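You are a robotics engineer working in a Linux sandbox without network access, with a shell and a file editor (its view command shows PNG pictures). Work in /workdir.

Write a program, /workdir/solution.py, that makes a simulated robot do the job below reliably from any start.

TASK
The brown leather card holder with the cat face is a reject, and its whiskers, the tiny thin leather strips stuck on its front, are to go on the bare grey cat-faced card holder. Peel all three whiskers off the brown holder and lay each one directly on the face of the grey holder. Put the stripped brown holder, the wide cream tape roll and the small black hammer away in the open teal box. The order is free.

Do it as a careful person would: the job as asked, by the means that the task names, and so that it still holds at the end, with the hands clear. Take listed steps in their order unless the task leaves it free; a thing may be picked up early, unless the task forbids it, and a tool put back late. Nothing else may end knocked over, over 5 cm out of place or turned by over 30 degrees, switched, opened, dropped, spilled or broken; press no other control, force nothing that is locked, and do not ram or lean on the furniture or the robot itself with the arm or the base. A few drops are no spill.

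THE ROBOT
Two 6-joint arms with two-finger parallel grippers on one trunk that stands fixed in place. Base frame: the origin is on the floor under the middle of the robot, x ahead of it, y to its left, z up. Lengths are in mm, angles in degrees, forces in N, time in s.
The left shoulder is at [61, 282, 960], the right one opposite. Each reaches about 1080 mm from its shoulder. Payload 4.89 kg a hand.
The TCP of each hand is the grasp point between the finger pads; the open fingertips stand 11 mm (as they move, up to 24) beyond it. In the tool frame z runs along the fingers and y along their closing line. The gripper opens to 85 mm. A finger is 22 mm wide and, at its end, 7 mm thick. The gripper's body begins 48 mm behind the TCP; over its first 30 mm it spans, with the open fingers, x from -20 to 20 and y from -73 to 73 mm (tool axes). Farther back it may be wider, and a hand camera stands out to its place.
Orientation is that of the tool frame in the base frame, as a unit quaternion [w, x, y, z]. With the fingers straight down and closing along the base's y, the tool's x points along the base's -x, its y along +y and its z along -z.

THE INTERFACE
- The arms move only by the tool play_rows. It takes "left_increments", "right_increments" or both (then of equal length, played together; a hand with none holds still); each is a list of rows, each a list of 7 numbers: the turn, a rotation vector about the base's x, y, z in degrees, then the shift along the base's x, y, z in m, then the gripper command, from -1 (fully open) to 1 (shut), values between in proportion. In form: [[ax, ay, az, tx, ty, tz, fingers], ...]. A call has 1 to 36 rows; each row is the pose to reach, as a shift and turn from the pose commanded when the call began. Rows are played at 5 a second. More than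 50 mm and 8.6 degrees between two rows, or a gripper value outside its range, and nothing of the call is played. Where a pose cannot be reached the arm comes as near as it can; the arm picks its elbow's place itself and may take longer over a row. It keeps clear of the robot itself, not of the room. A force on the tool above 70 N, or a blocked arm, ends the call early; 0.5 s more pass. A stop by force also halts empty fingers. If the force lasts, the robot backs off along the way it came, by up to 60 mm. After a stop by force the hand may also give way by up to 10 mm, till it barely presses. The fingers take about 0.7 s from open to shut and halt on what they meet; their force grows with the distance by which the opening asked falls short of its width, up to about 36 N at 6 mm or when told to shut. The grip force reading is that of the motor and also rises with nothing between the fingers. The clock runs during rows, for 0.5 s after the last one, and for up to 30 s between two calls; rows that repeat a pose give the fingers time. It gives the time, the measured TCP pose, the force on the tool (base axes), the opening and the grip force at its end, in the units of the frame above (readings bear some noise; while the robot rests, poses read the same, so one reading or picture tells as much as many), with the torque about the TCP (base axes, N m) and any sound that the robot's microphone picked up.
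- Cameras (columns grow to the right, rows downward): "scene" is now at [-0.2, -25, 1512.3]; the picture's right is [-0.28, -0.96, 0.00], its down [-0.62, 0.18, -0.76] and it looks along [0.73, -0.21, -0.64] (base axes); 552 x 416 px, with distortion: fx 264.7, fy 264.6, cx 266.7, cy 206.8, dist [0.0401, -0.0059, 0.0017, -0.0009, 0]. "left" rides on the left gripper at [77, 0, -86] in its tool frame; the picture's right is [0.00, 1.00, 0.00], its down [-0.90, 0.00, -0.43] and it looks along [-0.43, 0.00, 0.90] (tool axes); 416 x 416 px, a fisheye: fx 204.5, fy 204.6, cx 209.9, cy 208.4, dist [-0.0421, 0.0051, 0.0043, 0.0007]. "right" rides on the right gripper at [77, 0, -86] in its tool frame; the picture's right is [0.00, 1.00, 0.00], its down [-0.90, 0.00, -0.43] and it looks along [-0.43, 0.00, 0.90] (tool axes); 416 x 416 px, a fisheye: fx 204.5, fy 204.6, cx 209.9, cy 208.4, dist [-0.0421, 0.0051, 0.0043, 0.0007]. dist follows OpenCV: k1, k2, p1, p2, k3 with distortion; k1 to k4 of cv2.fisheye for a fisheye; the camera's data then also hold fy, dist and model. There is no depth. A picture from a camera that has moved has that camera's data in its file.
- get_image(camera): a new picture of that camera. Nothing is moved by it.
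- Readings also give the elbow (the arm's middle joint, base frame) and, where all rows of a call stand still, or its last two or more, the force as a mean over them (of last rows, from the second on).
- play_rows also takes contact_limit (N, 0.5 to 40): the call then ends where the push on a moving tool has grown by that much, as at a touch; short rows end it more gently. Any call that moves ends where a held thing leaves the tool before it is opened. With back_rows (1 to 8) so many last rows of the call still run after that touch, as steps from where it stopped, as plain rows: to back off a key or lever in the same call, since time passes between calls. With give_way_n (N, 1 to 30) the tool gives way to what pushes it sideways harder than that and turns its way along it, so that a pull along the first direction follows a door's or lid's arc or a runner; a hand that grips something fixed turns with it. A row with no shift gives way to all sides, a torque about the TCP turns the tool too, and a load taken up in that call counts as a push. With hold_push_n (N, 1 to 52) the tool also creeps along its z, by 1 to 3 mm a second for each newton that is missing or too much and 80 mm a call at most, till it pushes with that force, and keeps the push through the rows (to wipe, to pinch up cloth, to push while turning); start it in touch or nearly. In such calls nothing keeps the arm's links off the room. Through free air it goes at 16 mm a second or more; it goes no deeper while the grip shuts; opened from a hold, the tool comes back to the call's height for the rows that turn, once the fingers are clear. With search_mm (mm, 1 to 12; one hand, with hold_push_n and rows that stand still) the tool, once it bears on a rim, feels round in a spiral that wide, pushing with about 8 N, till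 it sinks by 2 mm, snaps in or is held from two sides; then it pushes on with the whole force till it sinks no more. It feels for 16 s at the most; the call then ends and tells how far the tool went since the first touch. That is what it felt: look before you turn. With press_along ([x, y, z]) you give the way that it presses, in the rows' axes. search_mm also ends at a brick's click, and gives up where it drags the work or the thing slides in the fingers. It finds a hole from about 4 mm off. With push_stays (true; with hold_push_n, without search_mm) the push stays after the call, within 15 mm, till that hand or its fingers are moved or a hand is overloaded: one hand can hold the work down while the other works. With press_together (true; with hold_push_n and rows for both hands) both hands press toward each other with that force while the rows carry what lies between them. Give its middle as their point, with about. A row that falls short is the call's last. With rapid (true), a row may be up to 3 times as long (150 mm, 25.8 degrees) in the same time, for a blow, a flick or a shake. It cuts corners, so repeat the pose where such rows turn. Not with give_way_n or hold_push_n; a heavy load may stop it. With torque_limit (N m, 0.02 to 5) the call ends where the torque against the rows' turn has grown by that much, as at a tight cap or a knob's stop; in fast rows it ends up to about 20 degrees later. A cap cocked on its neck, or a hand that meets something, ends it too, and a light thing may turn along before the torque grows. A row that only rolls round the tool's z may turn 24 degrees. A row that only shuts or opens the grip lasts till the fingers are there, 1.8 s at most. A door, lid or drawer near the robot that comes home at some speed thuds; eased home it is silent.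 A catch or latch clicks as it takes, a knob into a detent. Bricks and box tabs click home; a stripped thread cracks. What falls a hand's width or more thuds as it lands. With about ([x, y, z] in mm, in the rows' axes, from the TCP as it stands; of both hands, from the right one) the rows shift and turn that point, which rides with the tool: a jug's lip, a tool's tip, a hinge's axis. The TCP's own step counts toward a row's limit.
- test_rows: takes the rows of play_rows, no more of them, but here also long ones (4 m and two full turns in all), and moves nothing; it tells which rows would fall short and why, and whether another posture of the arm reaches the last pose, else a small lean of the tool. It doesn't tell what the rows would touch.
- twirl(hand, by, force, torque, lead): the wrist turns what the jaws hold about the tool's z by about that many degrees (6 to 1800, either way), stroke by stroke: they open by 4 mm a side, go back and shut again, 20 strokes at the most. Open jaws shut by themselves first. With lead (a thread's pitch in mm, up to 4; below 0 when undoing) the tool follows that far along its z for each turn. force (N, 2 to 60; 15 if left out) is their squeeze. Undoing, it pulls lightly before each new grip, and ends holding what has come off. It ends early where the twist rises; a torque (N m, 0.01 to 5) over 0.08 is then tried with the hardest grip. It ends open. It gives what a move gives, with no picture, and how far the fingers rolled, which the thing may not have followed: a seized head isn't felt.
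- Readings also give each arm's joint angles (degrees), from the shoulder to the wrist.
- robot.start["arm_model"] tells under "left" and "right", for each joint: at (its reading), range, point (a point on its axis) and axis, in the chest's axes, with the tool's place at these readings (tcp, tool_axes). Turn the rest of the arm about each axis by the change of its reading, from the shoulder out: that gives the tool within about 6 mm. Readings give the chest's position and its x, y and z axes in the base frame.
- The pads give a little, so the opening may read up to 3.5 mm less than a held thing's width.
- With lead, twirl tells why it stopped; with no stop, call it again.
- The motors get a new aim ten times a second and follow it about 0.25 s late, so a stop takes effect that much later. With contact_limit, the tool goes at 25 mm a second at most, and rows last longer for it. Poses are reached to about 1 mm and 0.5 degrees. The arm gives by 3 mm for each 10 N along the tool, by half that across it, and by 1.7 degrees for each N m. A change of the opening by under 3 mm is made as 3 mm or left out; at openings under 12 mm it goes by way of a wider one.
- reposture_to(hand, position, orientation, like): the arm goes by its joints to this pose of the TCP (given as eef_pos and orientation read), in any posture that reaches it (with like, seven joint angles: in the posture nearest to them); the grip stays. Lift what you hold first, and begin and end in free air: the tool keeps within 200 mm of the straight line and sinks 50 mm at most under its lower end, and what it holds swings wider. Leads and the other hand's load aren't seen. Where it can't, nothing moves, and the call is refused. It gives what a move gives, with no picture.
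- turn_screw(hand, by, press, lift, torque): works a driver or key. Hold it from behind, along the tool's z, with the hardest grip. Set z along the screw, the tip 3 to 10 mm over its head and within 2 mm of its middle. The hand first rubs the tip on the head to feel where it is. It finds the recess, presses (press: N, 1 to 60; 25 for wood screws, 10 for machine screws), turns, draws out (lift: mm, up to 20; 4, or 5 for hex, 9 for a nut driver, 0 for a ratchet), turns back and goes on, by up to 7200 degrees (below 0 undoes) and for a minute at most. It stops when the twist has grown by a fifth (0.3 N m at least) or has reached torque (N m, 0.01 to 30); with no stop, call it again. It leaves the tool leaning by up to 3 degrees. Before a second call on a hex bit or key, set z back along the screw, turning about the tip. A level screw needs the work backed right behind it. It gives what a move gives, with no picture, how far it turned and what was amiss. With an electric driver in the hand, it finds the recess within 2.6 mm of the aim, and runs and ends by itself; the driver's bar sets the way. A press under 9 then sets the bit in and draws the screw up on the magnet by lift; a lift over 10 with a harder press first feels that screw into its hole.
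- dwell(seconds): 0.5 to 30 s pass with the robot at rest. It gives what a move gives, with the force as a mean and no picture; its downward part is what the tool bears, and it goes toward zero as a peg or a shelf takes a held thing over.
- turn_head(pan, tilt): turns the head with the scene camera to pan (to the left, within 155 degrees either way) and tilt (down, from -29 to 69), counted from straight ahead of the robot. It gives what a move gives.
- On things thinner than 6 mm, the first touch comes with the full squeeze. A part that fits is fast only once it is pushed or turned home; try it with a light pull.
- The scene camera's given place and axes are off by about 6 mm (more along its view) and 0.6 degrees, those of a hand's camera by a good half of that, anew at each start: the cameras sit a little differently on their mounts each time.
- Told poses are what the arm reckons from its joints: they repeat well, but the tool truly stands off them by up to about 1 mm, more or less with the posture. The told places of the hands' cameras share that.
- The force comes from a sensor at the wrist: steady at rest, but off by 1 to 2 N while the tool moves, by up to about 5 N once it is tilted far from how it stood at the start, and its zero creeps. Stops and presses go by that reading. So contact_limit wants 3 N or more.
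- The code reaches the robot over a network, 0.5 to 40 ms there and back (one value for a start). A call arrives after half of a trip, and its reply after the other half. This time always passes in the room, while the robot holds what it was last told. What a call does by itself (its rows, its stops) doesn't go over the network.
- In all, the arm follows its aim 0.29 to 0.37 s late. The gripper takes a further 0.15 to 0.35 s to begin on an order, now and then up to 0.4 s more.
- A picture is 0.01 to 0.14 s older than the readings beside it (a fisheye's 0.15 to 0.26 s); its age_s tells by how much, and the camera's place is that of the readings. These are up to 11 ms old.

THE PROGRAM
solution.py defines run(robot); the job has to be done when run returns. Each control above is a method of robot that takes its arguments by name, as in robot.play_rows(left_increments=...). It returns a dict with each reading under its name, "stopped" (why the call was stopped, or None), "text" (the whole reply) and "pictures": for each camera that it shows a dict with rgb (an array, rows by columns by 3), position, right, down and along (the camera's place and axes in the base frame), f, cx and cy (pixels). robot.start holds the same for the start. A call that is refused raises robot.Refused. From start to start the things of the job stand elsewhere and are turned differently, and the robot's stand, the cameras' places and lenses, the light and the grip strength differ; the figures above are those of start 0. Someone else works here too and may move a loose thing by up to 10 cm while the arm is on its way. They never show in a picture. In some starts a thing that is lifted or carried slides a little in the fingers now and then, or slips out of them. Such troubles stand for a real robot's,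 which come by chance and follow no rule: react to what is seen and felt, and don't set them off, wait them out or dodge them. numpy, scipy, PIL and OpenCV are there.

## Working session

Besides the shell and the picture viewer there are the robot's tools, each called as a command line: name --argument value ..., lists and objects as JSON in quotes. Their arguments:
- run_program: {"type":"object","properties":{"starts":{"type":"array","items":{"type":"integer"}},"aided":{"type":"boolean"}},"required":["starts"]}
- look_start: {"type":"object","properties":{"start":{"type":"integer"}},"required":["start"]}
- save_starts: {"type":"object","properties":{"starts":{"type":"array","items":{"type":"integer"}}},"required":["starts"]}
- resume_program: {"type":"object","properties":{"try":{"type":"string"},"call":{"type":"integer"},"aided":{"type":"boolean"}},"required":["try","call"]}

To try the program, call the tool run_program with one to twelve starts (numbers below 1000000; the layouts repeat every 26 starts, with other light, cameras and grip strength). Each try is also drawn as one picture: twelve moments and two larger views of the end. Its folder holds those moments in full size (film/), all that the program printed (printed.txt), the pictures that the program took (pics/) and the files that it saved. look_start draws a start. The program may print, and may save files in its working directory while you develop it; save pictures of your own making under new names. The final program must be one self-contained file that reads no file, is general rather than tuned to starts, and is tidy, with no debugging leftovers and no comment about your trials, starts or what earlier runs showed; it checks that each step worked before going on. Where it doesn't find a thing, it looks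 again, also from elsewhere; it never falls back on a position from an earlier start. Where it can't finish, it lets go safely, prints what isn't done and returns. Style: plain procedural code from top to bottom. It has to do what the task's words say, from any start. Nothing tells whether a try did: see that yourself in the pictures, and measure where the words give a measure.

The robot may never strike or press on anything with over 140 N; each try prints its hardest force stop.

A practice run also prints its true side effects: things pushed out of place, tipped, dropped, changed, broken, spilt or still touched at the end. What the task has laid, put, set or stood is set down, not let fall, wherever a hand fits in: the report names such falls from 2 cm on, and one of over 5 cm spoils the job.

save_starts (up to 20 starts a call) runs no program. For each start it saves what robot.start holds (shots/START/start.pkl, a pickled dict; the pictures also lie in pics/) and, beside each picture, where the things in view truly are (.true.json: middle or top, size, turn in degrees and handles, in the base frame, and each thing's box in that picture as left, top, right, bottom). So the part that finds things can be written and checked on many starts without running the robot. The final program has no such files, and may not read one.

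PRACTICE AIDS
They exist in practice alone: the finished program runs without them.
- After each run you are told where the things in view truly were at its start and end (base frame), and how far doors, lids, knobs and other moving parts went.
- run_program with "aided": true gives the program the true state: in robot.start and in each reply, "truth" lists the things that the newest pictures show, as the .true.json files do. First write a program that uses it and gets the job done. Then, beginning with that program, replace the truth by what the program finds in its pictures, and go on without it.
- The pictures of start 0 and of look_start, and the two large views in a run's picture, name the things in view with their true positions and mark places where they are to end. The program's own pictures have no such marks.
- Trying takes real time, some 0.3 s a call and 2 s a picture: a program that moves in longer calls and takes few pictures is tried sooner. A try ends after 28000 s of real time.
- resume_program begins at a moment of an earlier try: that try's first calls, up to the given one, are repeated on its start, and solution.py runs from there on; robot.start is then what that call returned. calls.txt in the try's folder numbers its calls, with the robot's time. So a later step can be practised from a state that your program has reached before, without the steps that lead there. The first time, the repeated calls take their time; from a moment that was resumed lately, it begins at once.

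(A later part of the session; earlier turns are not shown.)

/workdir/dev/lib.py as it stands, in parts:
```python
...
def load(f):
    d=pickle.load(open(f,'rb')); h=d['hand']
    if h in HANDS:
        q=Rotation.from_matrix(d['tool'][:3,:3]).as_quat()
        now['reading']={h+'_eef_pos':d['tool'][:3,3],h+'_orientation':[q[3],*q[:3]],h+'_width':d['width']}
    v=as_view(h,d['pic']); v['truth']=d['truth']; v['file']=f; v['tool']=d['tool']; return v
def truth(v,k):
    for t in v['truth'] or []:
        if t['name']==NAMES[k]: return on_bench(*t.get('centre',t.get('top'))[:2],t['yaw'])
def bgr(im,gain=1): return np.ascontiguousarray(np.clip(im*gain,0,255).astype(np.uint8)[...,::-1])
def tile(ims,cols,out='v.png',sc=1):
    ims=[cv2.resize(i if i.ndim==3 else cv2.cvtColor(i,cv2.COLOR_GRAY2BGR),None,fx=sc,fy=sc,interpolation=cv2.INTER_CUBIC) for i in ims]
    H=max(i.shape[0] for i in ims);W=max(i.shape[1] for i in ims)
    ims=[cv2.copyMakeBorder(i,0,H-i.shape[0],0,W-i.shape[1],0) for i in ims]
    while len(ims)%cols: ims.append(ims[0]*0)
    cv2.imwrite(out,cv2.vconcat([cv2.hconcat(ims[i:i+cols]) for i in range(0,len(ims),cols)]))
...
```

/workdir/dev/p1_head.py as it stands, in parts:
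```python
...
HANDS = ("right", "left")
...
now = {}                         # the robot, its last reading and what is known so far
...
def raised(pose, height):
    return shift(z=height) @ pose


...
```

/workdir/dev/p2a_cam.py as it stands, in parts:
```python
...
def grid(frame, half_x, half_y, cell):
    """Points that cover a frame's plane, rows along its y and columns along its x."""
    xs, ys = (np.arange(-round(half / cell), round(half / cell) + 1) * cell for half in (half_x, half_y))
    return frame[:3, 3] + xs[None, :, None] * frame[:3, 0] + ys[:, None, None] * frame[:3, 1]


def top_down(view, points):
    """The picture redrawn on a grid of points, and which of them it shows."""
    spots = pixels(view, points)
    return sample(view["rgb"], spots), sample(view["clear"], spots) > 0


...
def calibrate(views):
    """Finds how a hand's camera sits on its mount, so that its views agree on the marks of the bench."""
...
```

```bash
cd /workdir; cat dev/p2a_cam.py; cat dev/p3_plan.py
```

```text
# ---------------------------------------------------------------- cameras

def as_view(camera, picture):
    """A picture with its camera's told pose and a mask of the pixels that show the room."""
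    told = shift(*picture["position"])
    told[:3, :3] = Rotation.from_matrix(np.stack([picture["right"], picture["down"], picture["along"]], 1)).as_matrix()
    rgb = np.asarray(picture["rgb"], np.float32)
    clear = np.ones(rgb.shape[:2], np.uint8)
    if camera in HANDS:
        clear[:] = 0
        cv2.circle(clear, (round(picture["cx"]), round(picture["cy"])), round(0.49 * len(clear)), 1, -1)
    view = dict(camera=camera, told=told, rgb=rgb, clear=clear, fisheye=picture["model"] == "fisheye",
                focal=np.array([picture["f"], picture["fy"]]), middle=np.array([picture["cx"], picture["cy"]]),
                bend=np.asarray(picture["dist"], float))
    if camera in HANDS:
        hide_own_hand(view)
    return view


def hide_own_hand(view):
    width = opening(view["camera"])
    tip, half = fingertip(width), width / 2
    outline = [(-11, half - 1, tip + 1), (11, half - 1, tip + 1), (11, half + 9, tip + 1), (11, half + 15, tip - 34),
               (14, half + 34, tip - 50), (14, 76, -90), (30, 0, -75), (30, 0, -58), (20, max(half - 8, 0), tip - 50),
               (-11, half - 1, tip - 40)]
    for side in (1, -1):
        corners = np.array(outline) * (1, side, 1)
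        edge = np.concatenate([np.linspace(a, b, 8) for a, b in zip(corners, np.roll(corners, -1, 0))])
        hull = pixels(view, carry(tool(view["camera"]), edge))
        cv2.fillPoly(view["clear"], [np.round(hull).astype(np.int32)], 0)
    view["clear"][round(0.77 * len(view["clear"])):] = 0
    view["clear"] = cv2.erode(view["clear"], np.ones((9, 9), np.uint8))


def camera_pose(view, mount=None):
    """Where the camera truly stood: its told pose, corrected by how it sits on its mount."""
    return view["told"] @ (now["mount"].get(view["camera"], np.eye(4)) if mount is None else mount)


def pixels(view, points):
    pose, k = camera_pose(view), view["bend"]
    local = (points - pose[:3, 3]) @ pose[:3, :3]
    x, y, z = local[..., 0], local[..., 1], local[..., 2]
    if view["fisheye"]:
        off = np.hypot(x, y) + 1e-9
        angle = np.arctan2(off, z)
        t = angle * angle
        scale = angle * (1 + t * (k[0] + t * (k[1] + t * (k[2] + t * k[3])))) / off
        flat = np.stack([x * scale, y * scale], -1)
    else:
        z = np.maximum(z, 0.4 * np.hypot(x, y) + 1e-9)
        x, y = x / z, y / z
        t = x * x + y * y
        scale = 1 + t * (k[0] + t * (k[1] + t * k[4]))
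        flat = np.stack([x * scale + 2 * k[2] * x * y + k[3] * (t + 2 * x * x),
                         y * scale + k[2] * (t + 2 * y * y) + 2 * k[3] * x * y], -1)
    return flat * view["focal"] + view["middle"]


def sample(image, spots, border=cv2.BORDER_CONSTANT):
    """The image's values at these pixel places, whatever the shape of their array."""
    flat = spots.reshape(-1, 2).astype(np.float32)
    padded = np.concatenate([flat, np.zeros((-len(flat) % 1024, 2), np.float32)]).reshape(-1, 1024, 2)
    values = cv2.remap(image, padded, None, cv2.INTER_LINEAR, borderMode=border)
    return values.reshape(-1, *image.shape[2:])[:len(flat)].reshape(*spots.shape[:-1], *image.shape[2:])


def grid(frame, half_x, half_y, cell):
    """Points that cover a frame's plane, rows along its y and columns along its x."""
    xs, ys = (np.arange(-round(half / cell), round(half / cell) + 1) * cell for half in (half_x, half_y))
    return frame[:3, 3] + xs[None, :, None] * frame[:3, 0] + ys[:, None, None] * frame[:3, 1]


def top_down(view, points):
    """The picture redrawn on a grid of points, and which of them it shows."""
    spots = pixels(view, points)
    return sample(view["rgb"], spots), sample(view["clear"], spots) > 0


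def contrast(rgb):
    """Fine detail of a picture as 8-bit grey, whatever the light on it."""
    level = cv2.GaussianBlur(np.log(rgb[..., 0] + 8.0), (0, 0), 1.0)
    return np.clip(128 + 250 * (level - cv2.GaussianBlur(level, (0, 0), 8.0)), 0, 255).astype(np.uint8)


def shared_marks(first, second):
    """Marks on the bench that two views both show, as the points where each of them sees them."""
    eyes = [camera_pose(view)[:3, 3] for view in (first, second)]
    points = grid(shift(*((eyes[0] + eyes[1]) / 2)[:2], BENCH), 280, 280, 1.25)
    (a, seen_a), (b, seen_b) = top_down(first, points), top_down(second, points)
    usable = seen_a & seen_b
    for eye in eyes:
        usable &= np.linalg.norm(points - eye, axis=-1) < 2.2 * (eye[2] - BENCH)
    usable = cv2.erode(usable.astype(np.uint8), np.ones((19, 19), np.uint8))
    a, b = contrast(a), contrast(b)
    here = cv2.goodFeaturesToTrack(a, 250, 0.05, 8, mask=usable, blockSize=7)
    if here is None:
        return np.zeros((0, 3)), np.zeros((0, 3))
    there, found, misfit = cv2.calcOpticalFlowPyrLK(a, b, here, None, winSize=(19, 19), maxLevel=2)
    back = cv2.calcOpticalFlowPyrLK(b, a, there, None, winSize=(19, 19), maxLevel=2)[0]
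    good = ((found[:, 0] > 0) & (misfit[:, 0] < 22) & (np.linalg.norm(back - here, axis=-1)[:, 0] < 0.5)
            & (np.linalg.norm(there - here, axis=-1)[:, 0] < 18))
    return [points[0, 0] + 1.25 * np.pad(spots[good, 0], ((0, 0), (0, 1))) for spots in (here, there)]


def as_mount(numbers):
    mount = shift(*numbers[:3])
    mount[:3, :3] = Rotation.from_rotvec(numbers[3:], degrees=True).as_matrix()
    return mount


def calibrate(views):
    """Finds how a hand's camera sits on its mount, so that its views agree on the marks of the bench."""
    numbers = np.zeros(6)
    for slack in (2.0, 0.6):
        pairs = []
        for pair in itertools.combinations(views, 2):
            pairs.append([(view, (marks - camera_pose(view)[:3, 3]) @ camera_pose(view)[:3, :3])
                          for view, marks in zip(pair, shared_marks(*pair))])

        def gaps(numbers):
            ends = []
            for view, rays in itertools.chain(*pairs):
                pose = camera_pose(view, as_mount(numbers))
                rays = rays @ pose[:3, :3].T
                ends.append(pose[:2, 3] + rays[:, :2] * (BENCH - pose[2, 3]) / rays[:, 2:])
            return np.concatenate([a - b for a, b in zip(ends[::2], ends[1::2])])

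        numbers = least_squares(lambda n: np.r_[gaps(n).ravel(), n[:3] / 4.0, n[3:] / 0.4], numbers,
                                loss="cauchy", f_scale=slack).x
        now["mount"][views[0]["camera"]] = as_mount(numbers)
    agree = np.linalg.norm(gaps(numbers), axis=1)
    now["dbg"] = numbers, agree
    return np.sum(agree < 1.5) >= 40


# ---------------------------------------------------------------- ways to take and to place

def resting(pose, points, z):
    """The pose, raised or lowered until the lowest of its points lies at height z."""
    return raised(pose, z - carry(pose, points)[:, 2].min())


def pad_corners(width):
    return np.array([(x, y * (width / 2 + 7.5), fingertip(width)) for x in (-11, 11) for y in (-1, 1)])


def pinch(x, y, yaw, pitch, roll, width, z):
    """A tool pose whose fingertips reach down to height z with their lowest stretch at (x, y)."""
    pose = pointing_down(yaw, pitch, roll)
    lowest = np.array([np.clip(pitch / 15.0, -1.0, 1.0) * 7.0, 0.0, fingertip(width)])
    pose[:2, 3] = np.array([x, y]) - (pose[:3, :3] @ lowest)[:2]
    return resting(pose, pad_corners(width), z)


def holder_ways():
    """The holder is taken across its width at an ear and let in with its other end first."""
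    body = np.array([(x * 51.0, y * 37.5, z) for x in (-1, 1) for y in (-1, 1) for z in (0.0, FACE)])
    grasps, places = [], []
    for end, flip, pitch in itertools.product((0, 180), (0, 180), range(0, 56, 11)):
        grasp = turn("z", end) @ pinch(-41.0, 0.0, flip, -pitch if flip else pitch, 0.0, HOLDER_WIDTH, 0.6)
        grasps.append((grasp, 0.2 * pitch + 5.0 * (flip == 0), end))
    for end, side, slope, ahead in itertools.product((0, 180), range(0, 360, 90), range(30, 66, 4), (-8, 0, 8, 16)):
        place = resting(turn("z", side) @ shift(ahead) @ turn("y", slope) @ turn("z", end), body, BOX_FLOOR)
        places.append((place, 1.5 * slope, end))
    return dict(body=body, grasps=grasps, places=places, wide=OPEN, held=(69.0, 79.0), free=OPEN, on_top=0.0)


def tape_ways():
    """The roll is taken by its wall and let in with its other side first."""
    angles = np.radians(np.arange(0, 360, 15))
    body = np.array([(TAPE_OUTER * np.cos(a), TAPE_OUTER * np.sin(a), z) for a in angles for z in (0.0, TAPE_HEIGHT)])
    wall = (TAPE_OUTER + TAPE_INNER) / 2
    grasps, places = [], []
    for around in range(0, 360, 30):
        for flip, pitch in itertools.product((0, 180), (-30, -15, 0, 15, 30)):
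            grasp = turn("z", around) @ pinch(0.0, wall, flip, pitch, 0.0, 6.0, 7.0 - abs(pitch) / 15.0)
            grasps.append((grasp, 0.4 * abs(pitch), around))
        for side, slope, x, y in itertools.product(range(0, 360, 45), (6, 12, 18, 24), (-10, 0, 10), (-10, 0, 10)):
            place = shift(x, y) @ turn("z", side) @ turn("x", slope) @ turn("z", -around)
            places.append((resting(place, body, BOX_FLOOR + FACE), 1.0 * slope, around))
    return dict(body=body, grasps=grasps, places=places, wide=22.0, held=(2.0, 12.0), free=16.0, on_top=8.0)


def hammer_ways():
    """The hammer is longer than the box: it goes in head first and leans from corner to corner."""
    half, radius = HAMMER_LENGTH / 2, HEAD_THICKNESS / 2
    body = np.array([(x - half + radius, y * HEAD_LENGTH / 2, z + radius) for y in (-1, 1)
                     for x, z in ((radius, 0), (-radius, 0), (0, radius), (0, -radius))]
                    + [(x, y, 1.0) for x in np.linspace(-60.0, half, 15) for y in (-7.0, 7.0)])
    grasps, places = [], []
    for x, flip, pitch, roll in itertools.product((-20, -5, 10, 25), (0, 180), range(-40, 41, 10), (-12, 0, 12)):
        grasp = pinch(x, 0.0, flip, pitch, roll, 14.0, 1.0)
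        grasps.append((grasp, 0.5 * (x + 20) + 0.5 * abs(pitch) + 2.0 * abs(roll), 0))
    for corner, slope, gap in itertools.product(range(45, 360, 90), (35, 40, 45, 52), (46.0, 54.0)):
        place = turn("z", corner) @ shift(gap - BOX_INNER * 2 ** 0.5) @ turn("y", -slope) @ shift(half - radius, 0, -radius)
        places.append((resting(place, body, BOX_FLOOR), 1.0 * slope + gap, 0))
    return dict(body=body, grasps=grasps, places=places, wide=38.0, held=(7.0, 20.0), free=28.0, on_top=32.0)


def room_inside(poses, points):
    """How far points that enter the box stay from its walls; the poses are in the box's frame."""
    spots = carry(poses, points)
    return np.maximum(BOX_INNER - np.abs(spots[..., :2]).max(-1), spots[..., 2] - BOX_RIM).min(-1)


def room_outside(poses, points, box):
    """How far the points stay from the outside of the box."""
    spots = carry(np.linalg.inv(box) @ poses, points)
    return np.maximum(np.abs(spots[..., :2]).max(-1) - BOX_OUTER, spots[..., 2] - BOX_RIM).min(-1)


def over_box(drops, places):
    """The tool poses from which the thing is let down: its lowest point clears the rim."""
    poses = drops.copy()
    poses[..., 2, 3] += BOX_RIM + 18.0
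    return poses


def best_drop(hand, ways, grasp, key, box, spare):
    """The cheapest placement in the box for a thing held at this grasp, as cost, tool pose and thing's pose."""
    places = np.array([place for place, _, other in ways["places"] if other == key])
    costs = np.array([cost for _, cost, other in ways["places"] if other == key])
    drops = box @ places @ grasp
    good = reachable(hand, drops, spare) & reachable(hand, over_box(drops, places), spare)
    places, drops, costs = places[good], drops[good], costs[good]
    if not len(places):
        return np.inf, None, None
    room = np.minimum(room_inside(places, ways["body"]), room_inside(places @ grasp, hand_outline(ways["free"])))
    costs = costs + 0.15 * tilt_of(drops) + 3.0 * np.maximum(8.0 - room, 0.0) + np.where(room < 3.5, np.inf, 0.0)
    best = np.argmin(costs)
    return costs[best], drops[best], box @ places[best]


def best_grasp(ways, thing, box, hands=HANDS):
    """The hand and the grasp that bring a thing into the box with the least tilting and the most room."""
    outline = hand_outline(ways["wide"])
    options = []
    for hand in hands:
        for grasp, cost, key in ways["grasps"]:
            pick = thing @ grasp
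            if not (reachable(hand, pick, 6.0) and reachable(hand, at_height(pick, TRAVEL), 6.0)):
                continue
            spots = carry(pick, outline)
            if spots[outline[:, 2] < -30.0, 2].min() < BENCH + 22.0 or room_outside(pick, outline, box) < 8.0:
                continue
            cost += best_drop(hand, ways, grasp, key, box, 6.0)[0] + 6.0 * (hand != now.get("hand"))
            options.append((cost, hand, grasp, key))
    cost, hand, grasp, key = min(options, key=lambda option: option[0], default=(np.inf, None, None, None))
    if not np.isfinite(cost):
        raise Trouble("neither arm can bring it into the box")
    return hand, grasp, key
```

```bash
cd /workdir; cat dev/p4_truthjob.py; cat dev/lib.py; cat dev/mont.py; ls runs/007_start8 runs/007_start20
```

```text
import pickle
NAMES={'brown':'brown cat holder','grey':'cat card holder','tape':'double-sided tape roll','hammer':'small hammer','box':'gift box'}
def snap(cam,tag):
    r=now['robot'].get_image(camera=cam); now['n']=now.get('n',0)+1
    pickle.dump({'pic':r['pictures'][cam],'truth':r.get('truth'),'hand':cam,'tool':tool(cam) if cam in HANDS else None,'width':opening(cam) if cam in HANDS else None},open('%02d_%s.pkl'%(now['n'],tag),'wb'))
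    learn(r); return r
def learn(r):
    for t in r.get('truth') or []:
        for k,n in NAMES.items():
            if t['name']==n: now[k]=on_bench(*t.get('centre',t.get('top'))[:2],t['yaw'])
def show(r,*names):
    for t in r.get('truth') or []:
        if any(n in t['name'] for n in names): print('     ',t['name'],t.get('centre',t.get('top')),t.get('yaw'),t.get('tilt'),t.get('foot_top_z'))
def st(tag,h,stopped=None):
    r=now['reading'];print('  ',tag,r[h+'_eef_pos'],r[h+'_wrist_force'],r[h+'_wrist_torque'],r[h+'_width'],r[h+'_grip_force'],r['time_s'],(stopped or '')[:70] if not isinstance(stopped,bool) else stopped)
def within_reach(hand,pose):
    away=unit((pose[:3,3]-SHOULDER[hand])*(1,1,0))
    for d in range(0,500,10):
        for s in (-1,1):
            p=shift(*(s*d*away))@pose
            if STRETCH_MIN+30<posture(hand,p)[0]<STRETCH_MAX-15: return p
    return pose
def viewpoint(hand,target,height,yaw,pitch,back):
    pose=pointing_down(yaw,pitch)
    cam=(shift(target[0],target[1],BENCH+height)@turn('z',yaw)@shift(-back))[:3,3]
    pose[:3,3]=cam-pose[:3,:3]@CAMERA_IN_TOOL
    return within_reach(hand,pose)
def heading(hand,target):
    a=wrist_axis(hand,np.array([target[0],target[1],BENCH]),-UP)[0]
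    return np.degrees(np.arctan2(a[1],a[0]))
def park(hand):
    p=shift(530,SIDE[hand]*500,1150)@pointing_down(0)
    go(hand,at_height(now['aim'][hand],max(now['aim'][hand][2,3],TRAVEL)),p,width=OPEN)
def use(hand):
    if now.get('hand')==hand: return
    park([h for h in HANDS if h!=hand][0]); now['hand']=hand
    if hand not in now['calibrated']:
        now['calibrated'].add(hand)
        t=(now['brown']@shift(110,60))[:3,3]; h=heading(hand,t)
        for dy,pitch,back,hh in ((-80,0,20,280),(80,0,20,280),(0,25,110,240)):
            s=go(hand,viewpoint(hand,t,hh,h+dy,pitch,back),settle=2,width=OPEN); st('survey',hand,s); snap(hand,'survey')
def stow(name,ways):
    box=now['box']
    hand,grasp,key=best_grasp(ways,now[name],box); use(hand)
    print(name,hand,'pick tilt',tilt_of(grasp),np.round(grasp[:3,3]))
    t=now[name][:3,3]
    pick=now[name]@grasp
    go(hand,at_height(now['aim'][hand],max(TRAVEL,now['aim'][hand][2,3])),viewpoint(hand,t,230,yaw_of(pick)+180,0,20),settle=2,width=OPEN); snap(hand,name+'_view')
    pick=now[name]@grasp
    s=go(hand,at_height(pick,TRAVEL),raised(pick,50),settle=2,width=ways['wide']);st('hover',hand,s); snap(hand,name+'_hover')
    pick=now[name]@grasp
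    lift=fingertip(ways['wide'])-fingertip(ways['held'][0])
    go(hand,raised(pick,14),step=15); s=touch(hand,pick);st('down',hand,s)
    set_fingers(hand,0);st('shut',hand)
    s=go(hand,raised(now['aim'][hand],25),step=6,settle=2);st('lift',hand,s); r=snap(hand,name+'_lift');show(r,NAMES[name],'nose')
    note(now['robot'].dwell(seconds=0.5));st('weigh',hand)
    c,drop,place=best_drop(hand,ways,grasp,key,box,0)
    top=over_box(drop,None)
    s=go(hand,at_height(now['aim'][hand],top[2,3]),top,step=25,settle=2);st('top',hand,s); r=snap(hand,name+'_top');show(r,NAMES[name],'nose','box')
    print('planned',np.round(drop[:3,3],1),tilt_of(drop),np.round(place[:3,3],1),180-tilt_of(place))
    s=touch(hand,raised(drop,-4),step=4,force=3.0);st('in',hand,s); r=snap(hand,name+'_in');show(r,NAMES[name],'nose','box')
    set_fingers(hand,ways['free']);st('open',hand)
    s=go(hand,top,step=15);st('out',hand,s)
    s=go(hand,viewpoint(hand,box[:3,3],260,heading(hand,box[:3,3]),15,30),settle=2,width=OPEN); r=snap(hand,name+'_done');show(r,*NAMES.values(),'nose')
def run(robot):
    now.update(robot=robot,reading=robot.start,calibrated=set(),width={h:OPEN for h in HANDS})
    now['aim']={h:tool(h) for h in HANDS}
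    learn(robot.start)
    hand='right'; use(hand)
    B=now['brown']
    go(hand,at_height(now['aim'][hand],TRAVEL))
    for k,dy in enumerate((90,0,180,-90)):
        v=viewpoint(hand,B[:3,3],80,yaw_of(B)+dy,28,65)
        if not reachable(hand,v): print('skip',dy);continue
        s=go(hand,raised(now['aim'][hand],60) if k else now['aim'][hand],raised(v,60),v,settle=2);st('close',hand,s); r=snap(hand,'close%d'%dy)
    show(r,'whisk','nose','brown cat')
    go(hand,at_height(now['aim'][hand],TRAVEL))
    if 'box' not in now: go(hand,viewpoint(hand,(B@shift(250,130))[:3,3],280,0,10,30),settle=2);snap(hand,'boxview')
    for name,ways in (('brown',holder_ways()),('tape',tape_ways()),('hammer',hammer_ways())):
        try: stow(name,ways)
        except Trouble as e: print(name,e)
import glob,pickle,time,json,os,sys
for f in sorted(glob.glob('/workdir/dev/p[123]*.py')): exec(open(f).read())
now['mount']={}
NAMES={'brown':'brown cat holder','grey':'cat card holder','tape':'double-sided tape roll','hammer':'small hammer','box':'gift box'}
def load(f):
    d=pickle.load(open(f,'rb')); h=d['hand']
    if h in HANDS:
        q=Rotation.from_matrix(d['tool'][:3,:3]).as_quat()
        now['reading']={h+'_eef_pos':d['tool'][:3,3],h+'_orientation':[q[3],*q[:3]],h+'_width':d['width']}
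    v=as_view(h,d['pic']); v['truth']=d['truth']; v['file']=f; v['tool']=d['tool']; return v
def truth(v,k):
    for t in v['truth'] or []:
        if t['name']==NAMES[k]: return on_bench(*t.get('centre',t.get('top'))[:2],t['yaw'])
def bgr(im,gain=1): return np.ascontiguousarray(np.clip(im*gain,0,255).astype(np.uint8)[...,::-1])
def tile(ims,cols,out='v.png',sc=1):
    ims=[cv2.resize(i if i.ndim==3 else cv2.cvtColor(i,cv2.COLOR_GRAY2BGR),None,fx=sc,fy=sc,interpolation=cv2.INTER_CUBIC) for i in ims]
    H=max(i.shape[0] for i in ims);W=max(i.shape[1] for i in ims)
    ims=[cv2.copyMakeBorder(i,0,H-i.shape[0],0,W-i.shape[1],0) for i in ims]
    while len(ims)%cols: ims.append(ims[0]*0)
    cv2.imwrite(out,cv2.vconcat([cv2.hconcat(ims[i:i+cols]) for i in range(0,len(ims),cols)]))
np.set_printoptions(precision=2,suppress=True,linewidth=160)
def start_views(s):
    d=pickle.load(open(f'/workdir/shots/{s}/start.pkl','rb')); now['reading']=d
    T={}
    for c in ['scene','left','right']:
        for t in json.load(open(f'/workdir/shots/{s}/pics/000_{c}.true.json'))['things']:
            for k,n in NAMES.items():
                if t['name']==n: T[k]=on_bench(*t.get('centre',t.get('top'))[:2],t['yaw'])
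    return [as_view(c,d['pictures'][c]) for c in ('scene','left','right')],T
import sys,pickle,cv2,numpy as np
def mont(files,out='v.png',sc=2,cols=2,crop=None):
    ims=[]
    for f in files:
        im=pickle.load(open(f,'rb'))['pic']['rgb'][:,:,::-1] if f.endswith('pkl') else cv2.imread(f)
        if crop: im=im[crop[1]:crop[3],crop[0]:crop[2]]
        im=cv2.resize(np.ascontiguousarray(im),None,fx=sc,fy=sc,interpolation=cv2.INTER_CUBIC)
        cv2.putText(im,f.split('/')[-1],(5,20),0,0.6,(0,0,255),2)
        ims.append(im)
    H=max(i.shape[0] for i in ims);W=max(i.shape[1] for i in ims)
    ims=[cv2.copyMakeBorder(i,0,H-i.shape[0],0,W-i.shape[1],0) for i in ims]
    while len(ims)%cols: ims.append(ims[0]*0)
    cv2.imwrite(out,cv2.vconcat([cv2.hconcat(ims[i:i+cols]) for i in range(0,len(ims),cols)]))
if __name__=='__main__':
    a=sys.argv
    mont(a[4:],a[1],float(a[2]),int(a[3]))
runs/007_start20:
01_survey.pkl
02_survey.pkl
03_survey.pkl
04_close90.pkl
05_close0.pkl
06_close180.pkl
07_close-90.pkl
08_brown_view.pkl
09_brown_hover.pkl
10_brown_lift.pkl
11_brown_top.pkl
12_brown_in.pkl
13_brown_done.pkl
14_tape_view.pkl
15_tape_hover.pkl
16_tape_lift.pkl
17_tape_top.pkl
18_tape_in.pkl
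19_tape_done.pkl
20_hammer_view.pkl
21_hammer_hover.pkl
22_hammer_lift.pkl
23_hammer_top.pkl
24_hammer_in.pkl
25_hammer_done.pkl
calls.txt
film
film.png
pics
printed.txt
solution.py

runs/007_start8:
01_survey.pkl
02_survey.pkl
03_survey.pkl
04_close90.pkl
05_close0.pkl
06_close180.pkl
07_close-90.pkl
08_brown_view.pkl
09_brown_hover.pkl
10_brown_lift.pkl
11_brown_top.pkl
12_brown_in.pkl
13_brown_done.pkl
14_tape_view.pkl
15_tape_hover.pkl
16_tape_lift.pkl
17_tape_top.pkl
18_tape_in.pkl
19_tape_done.pkl
20_hammer_view.pkl
21_hammer_hover.pkl
22_hammer_lift.pkl
23_hammer_top.pkl
24_hammer_in.pkl
25_hammer_done.pkl
calls.txt
film
film.png
pics
printed.txt
solution.py
```

```bash
cd /workdir; ls runs/008_start18; cat runs/008_start18/printed.txt | head -60; python3 dev/mont.py v.png 1 3 runs/007_start8/0[1-9]*.pkl
```

```text
01_a.pkl
calls.txt
film
film.png
log.txt
pics
printed.txt
solution.py
```

View /workdir/v.png

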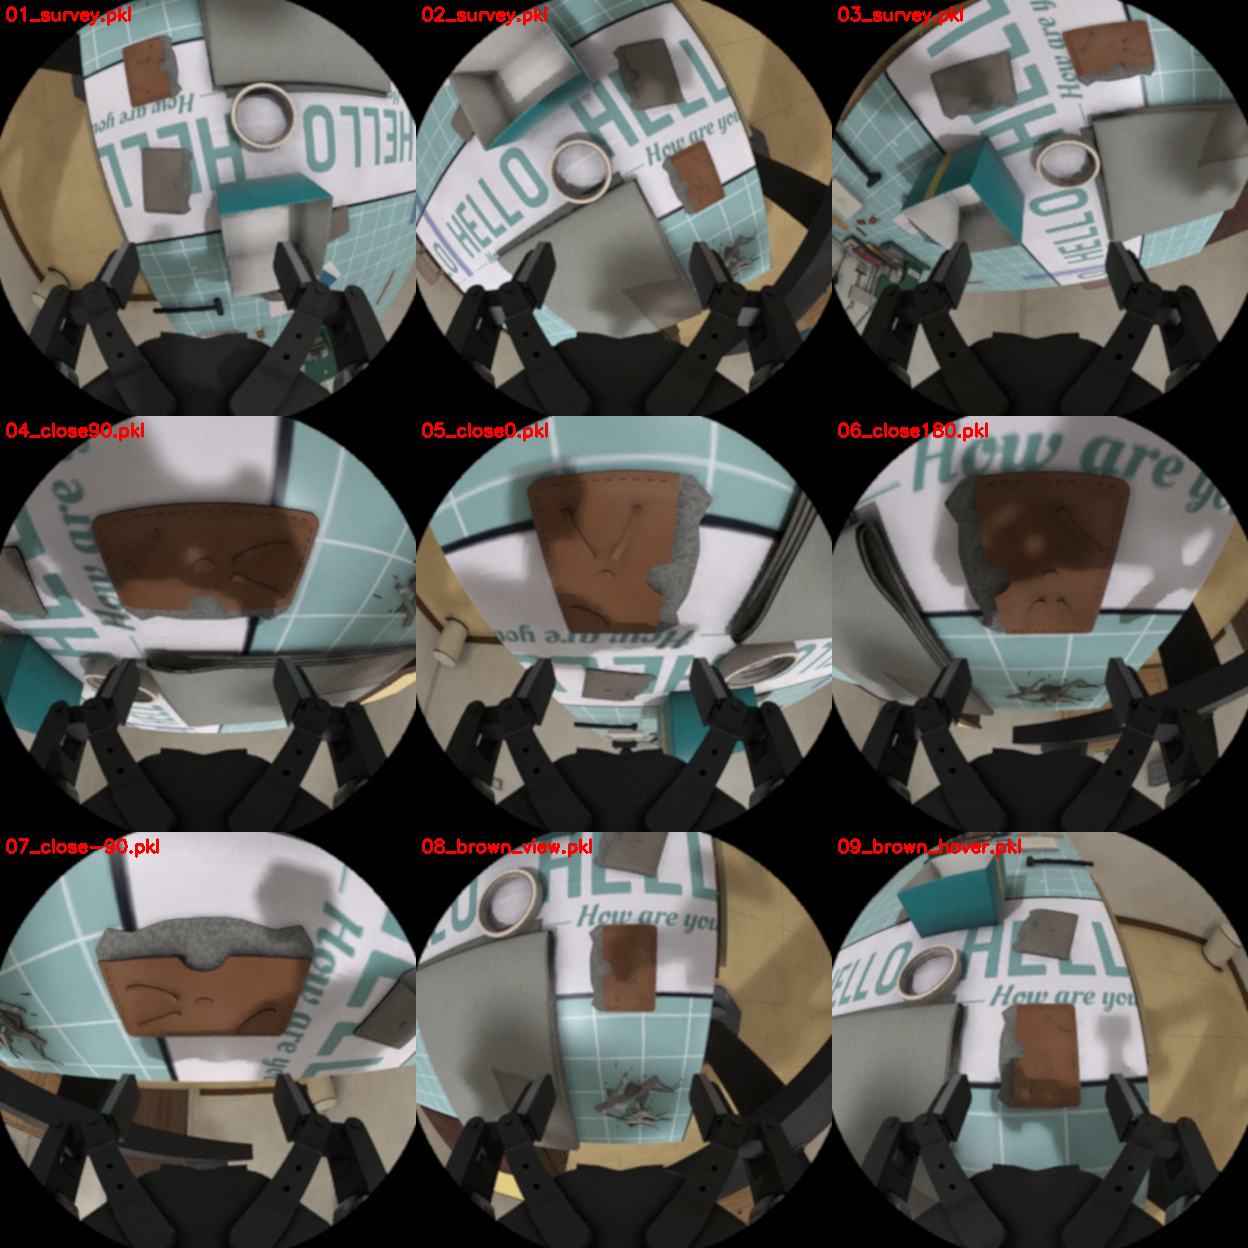

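View /workdir/start0/pics/000_scene.png

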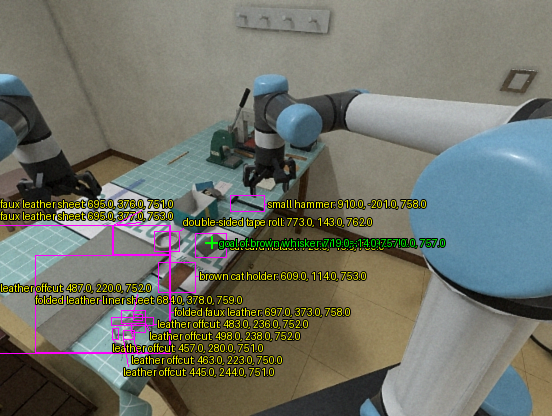

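```bash
cd /workdir; cat > dev/t_shape.py <<'E'
exec(open('/workdir/dev/lib.py').read())
ims=[]
for run in ('007_start8','007_start20'):
    now['mount']={}
    V=[load(f) for f in sorted(glob.glob(f'runs/{run}/*.pkl'))]
    for h in HANDS:
        vs=[v for v in V if v['camera']==h and ('survey' in v['file'] or 'close' in v['file'] or 'brown_hover' in v['file'])]
        if vs: calibrate(vs); print(run,h,now['dbg'][0])
    pickle.dump(now['mount'],open(f'runs/{run}/mount.pk','wb'))
    for i,k,z in ((6,'brown',4.5),(1,'grey',4.5),(20,'hammer',8.5),(14,'tape',19)):
        v=V[i];T=truth(v,k)
        im,seen=top_down(v,grid(raised(T,z),90,60,0.4))
        im=bgr(im,1.3 if k!='hammer' else 1.6)
        for x in range(-80,81,10): cv2.line(im,(225+int(x*2.5),0),(225+int(x*2.5),6),(0,0,255))
        for y in range(-60,61,10): cv2.line(im,(0,150+int(y*2.5)),(6,150+int(y*2.5)),(0,0,255))
        im[150,::4]=(0,0,255);im[::4,225]=(0,0,255)
        ims.append(im[::-1])
tile(ims,2,sc=1.2)
for t in V[1]['truth']+V[19]['truth']: print({k:v for k,v in t.items() if k in('name','centre','top','size','yaw')})
E
python3 dev/t_shape.py | cut -c1-170 | sort -u | head -70
```

```text
007_start20 right [-0.85 -0.01 -7.39 -0.12 -0.12 -0.26]
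007_start8 right [ 2.62 -0.3   1.56  0.1   0.22  0.1 ]
{'name': 'brown cat holder', 'centre': [715.0, 79.0, 753.0], 'size': [102.0, 75.0, 7.0], 'yaw': -45.0}
{'name': 'brown cat holder', 'centre': [966.0, 1.0, 757.0], 'size': [102.0, 75.0, 7.0], 'yaw': -135.0}
{'name': 'cat card holder', 'centre': [827.0, -49.0, 753.0], 'size': [102.0, 75.0, 7.0], 'yaw': -59.0}
{'name': 'double-sided tape roll', 'centre': [879.0, 108.0, 762.0], 'size': [88.0, 88.0, 19.0], 'yaw': -45.0}
{'name': 'double-sided tape roll', 'centre': [974.0, 7.0, 769.0], 'size': [88.0, 88.0, 19.0], 'yaw': 18.0}
{'name': 'faux leather sheet', 'centre': [801.0, 341.0, 751.0]}
{'name': 'faux leather sheet', 'centre': [801.0, 342.0, 753.0]}
{'name': 'folded faux leather', 'centre': [803.0, 338.0, 758.0]}
{'name': 'folded leather liner sheet', 'centre': [790.0, 343.0, 759.0]}
{'name': 'gift box', 'centre': [962.0, 2.0, 798.0], 'size': [131.0, 131.0, 97.0], 'yaw': -134.0}
{'name': 'gift box', 'top': [962.0, 2.0, 754.0], 'size': [124.0, 124.0], 'yaw': -134.0}
{'name': 'leather key fob', 'centre': [1232.0, -277.0, 753.0], 'size': [73.0, 27.0, 7.0], 'yaw': -37.0}
{'name': 'leather nose', 'centre': [820.0, -53.0, 755.0], 'size': [9.0, 8.0, 1.0], 'yaw': -59.0}
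{'name': 'leather offcut', 'centre': [552.0, 209.0, 751.0], 'size': [9.0, 44.0, 1.0], 'yaw': -45.0}
{'name': 'leather offcut', 'centre': [569.0, 188.0, 750.0], 'size': [34.0, 22.0, 1.0], 'yaw': -45.0}
{'name': 'leather offcut', 'centre': [589.0, 201.0, 752.0], 'size': [73.0, 100.0, 7.0], 'yaw': -45.0}
{'name': 'leather offcut', 'centre': [593.0, 185.0, 752.0], 'size': [28.0, 25.0, 5.0], 'yaw': -45.0}
{'name': 'leather offcut', 'centre': [604.0, 203.0, 752.0], 'size': [62.0, 32.0, 3.0], 'yaw': -45.0}
{'name': 'leather thread caddy', 'centre': [1105.0, -89.0, 781.0], 'size': [83.0, 94.0, 63.0], 'yaw': -45.0}
{'name': 'order note', 'centre': [1182.0, -144.0, 751.0]}
{'name': 'punching board', 'centre': [1181.0, -382.0, 757.0], 'size': [160.0, 110.0, 14.0], 'yaw': -43.0}
{'name': 'six-prong pricking iron', 'centre': [1102.0, -117.0, 768.0], 'size': [86.0, 24.0, 4.0], 'yaw': 41.0}
{'name': 'small hammer', 'centre': [1040.0, -286.0, 758.0], 'size': [160.0, 55.0, 17.0], 'yaw': -157.0}
{'name': 'table drawer', 'centre': [881.0, -70.0, 651.0]}
{'name': 'tape liner scrap', 'centre': [948.0, -162.0, 750.0], 'size': [5.0, 11.0, 0.0], 'yaw': -25.0}
{'name': 'thread spool', 'centre': [1098.0, -79.0, 774.0], 'size': [38.0, 38.0, 45.0], 'yaw': -77.0}
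{'name': 'two-prong pricking iron', 'centre': [1104.0, -122.0, 754.0], 'size': [84.0, 9.0, 4.0], 'yaw': 48.0}
```

View /workdir/v.png

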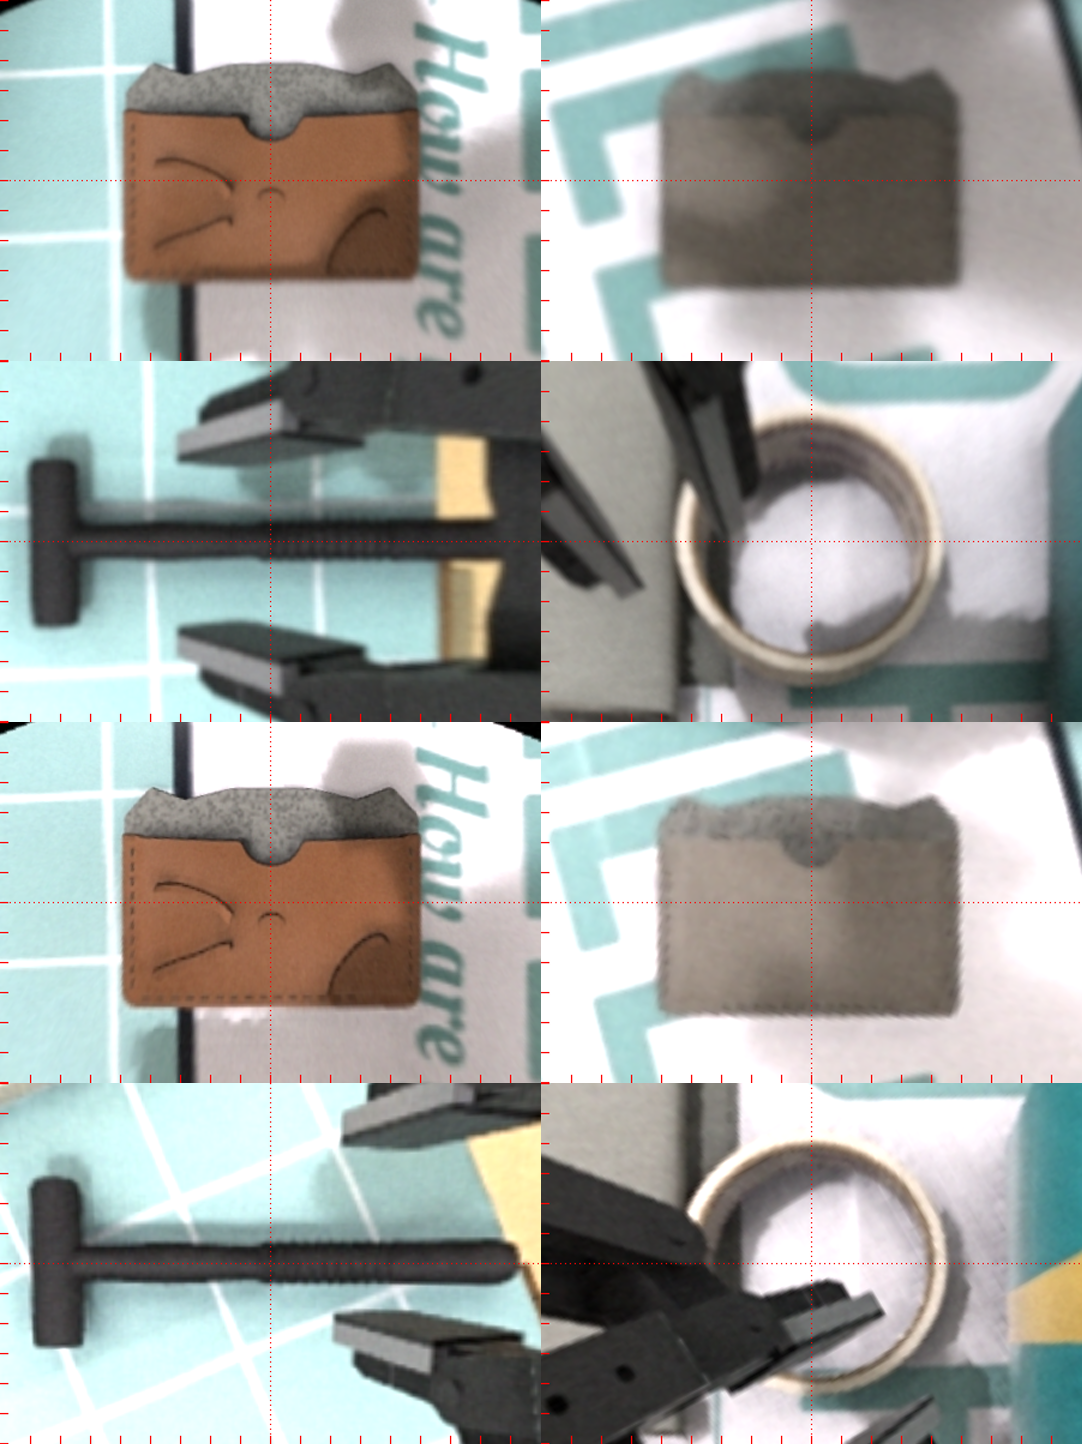

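```bash
cd /workdir; cat > dev/t_shape.py <<'E'
exec(open('/workdir/dev/lib.py').read())
ims=[]
for run in ('007_start8','007_start20'):
    now['mount']=pickle.load(open(f'runs/{run}/mount.pk','rb'))
    V=[load(f) for f in sorted(glob.glob(f'runs/{run}/*.pkl'))]
    T=truth(V[1],'box')
    for i in (0,1,2,10,12,16,18,22,24,8):
        v=V[i]
        im,seen=top_down(v,grid(raised(T,97),120,120,1.0))
        im=bgr(im*(0.6+0.4*seen[...,None]),1.2)
        for x in (-65,65):
            for y in (-65,65): cv2.circle(im,(120+x,120+y),2,(0,0,255))
        im=im[::-1].copy(); cv2.putText(im,v['file'].split('/')[-1],(2,12),0,0.45,(0,0,255))
        ims.append(im)
tile(ims,5,sc=1.2)
E
python3 dev/t_shape.py
```

```text
(no output)
```

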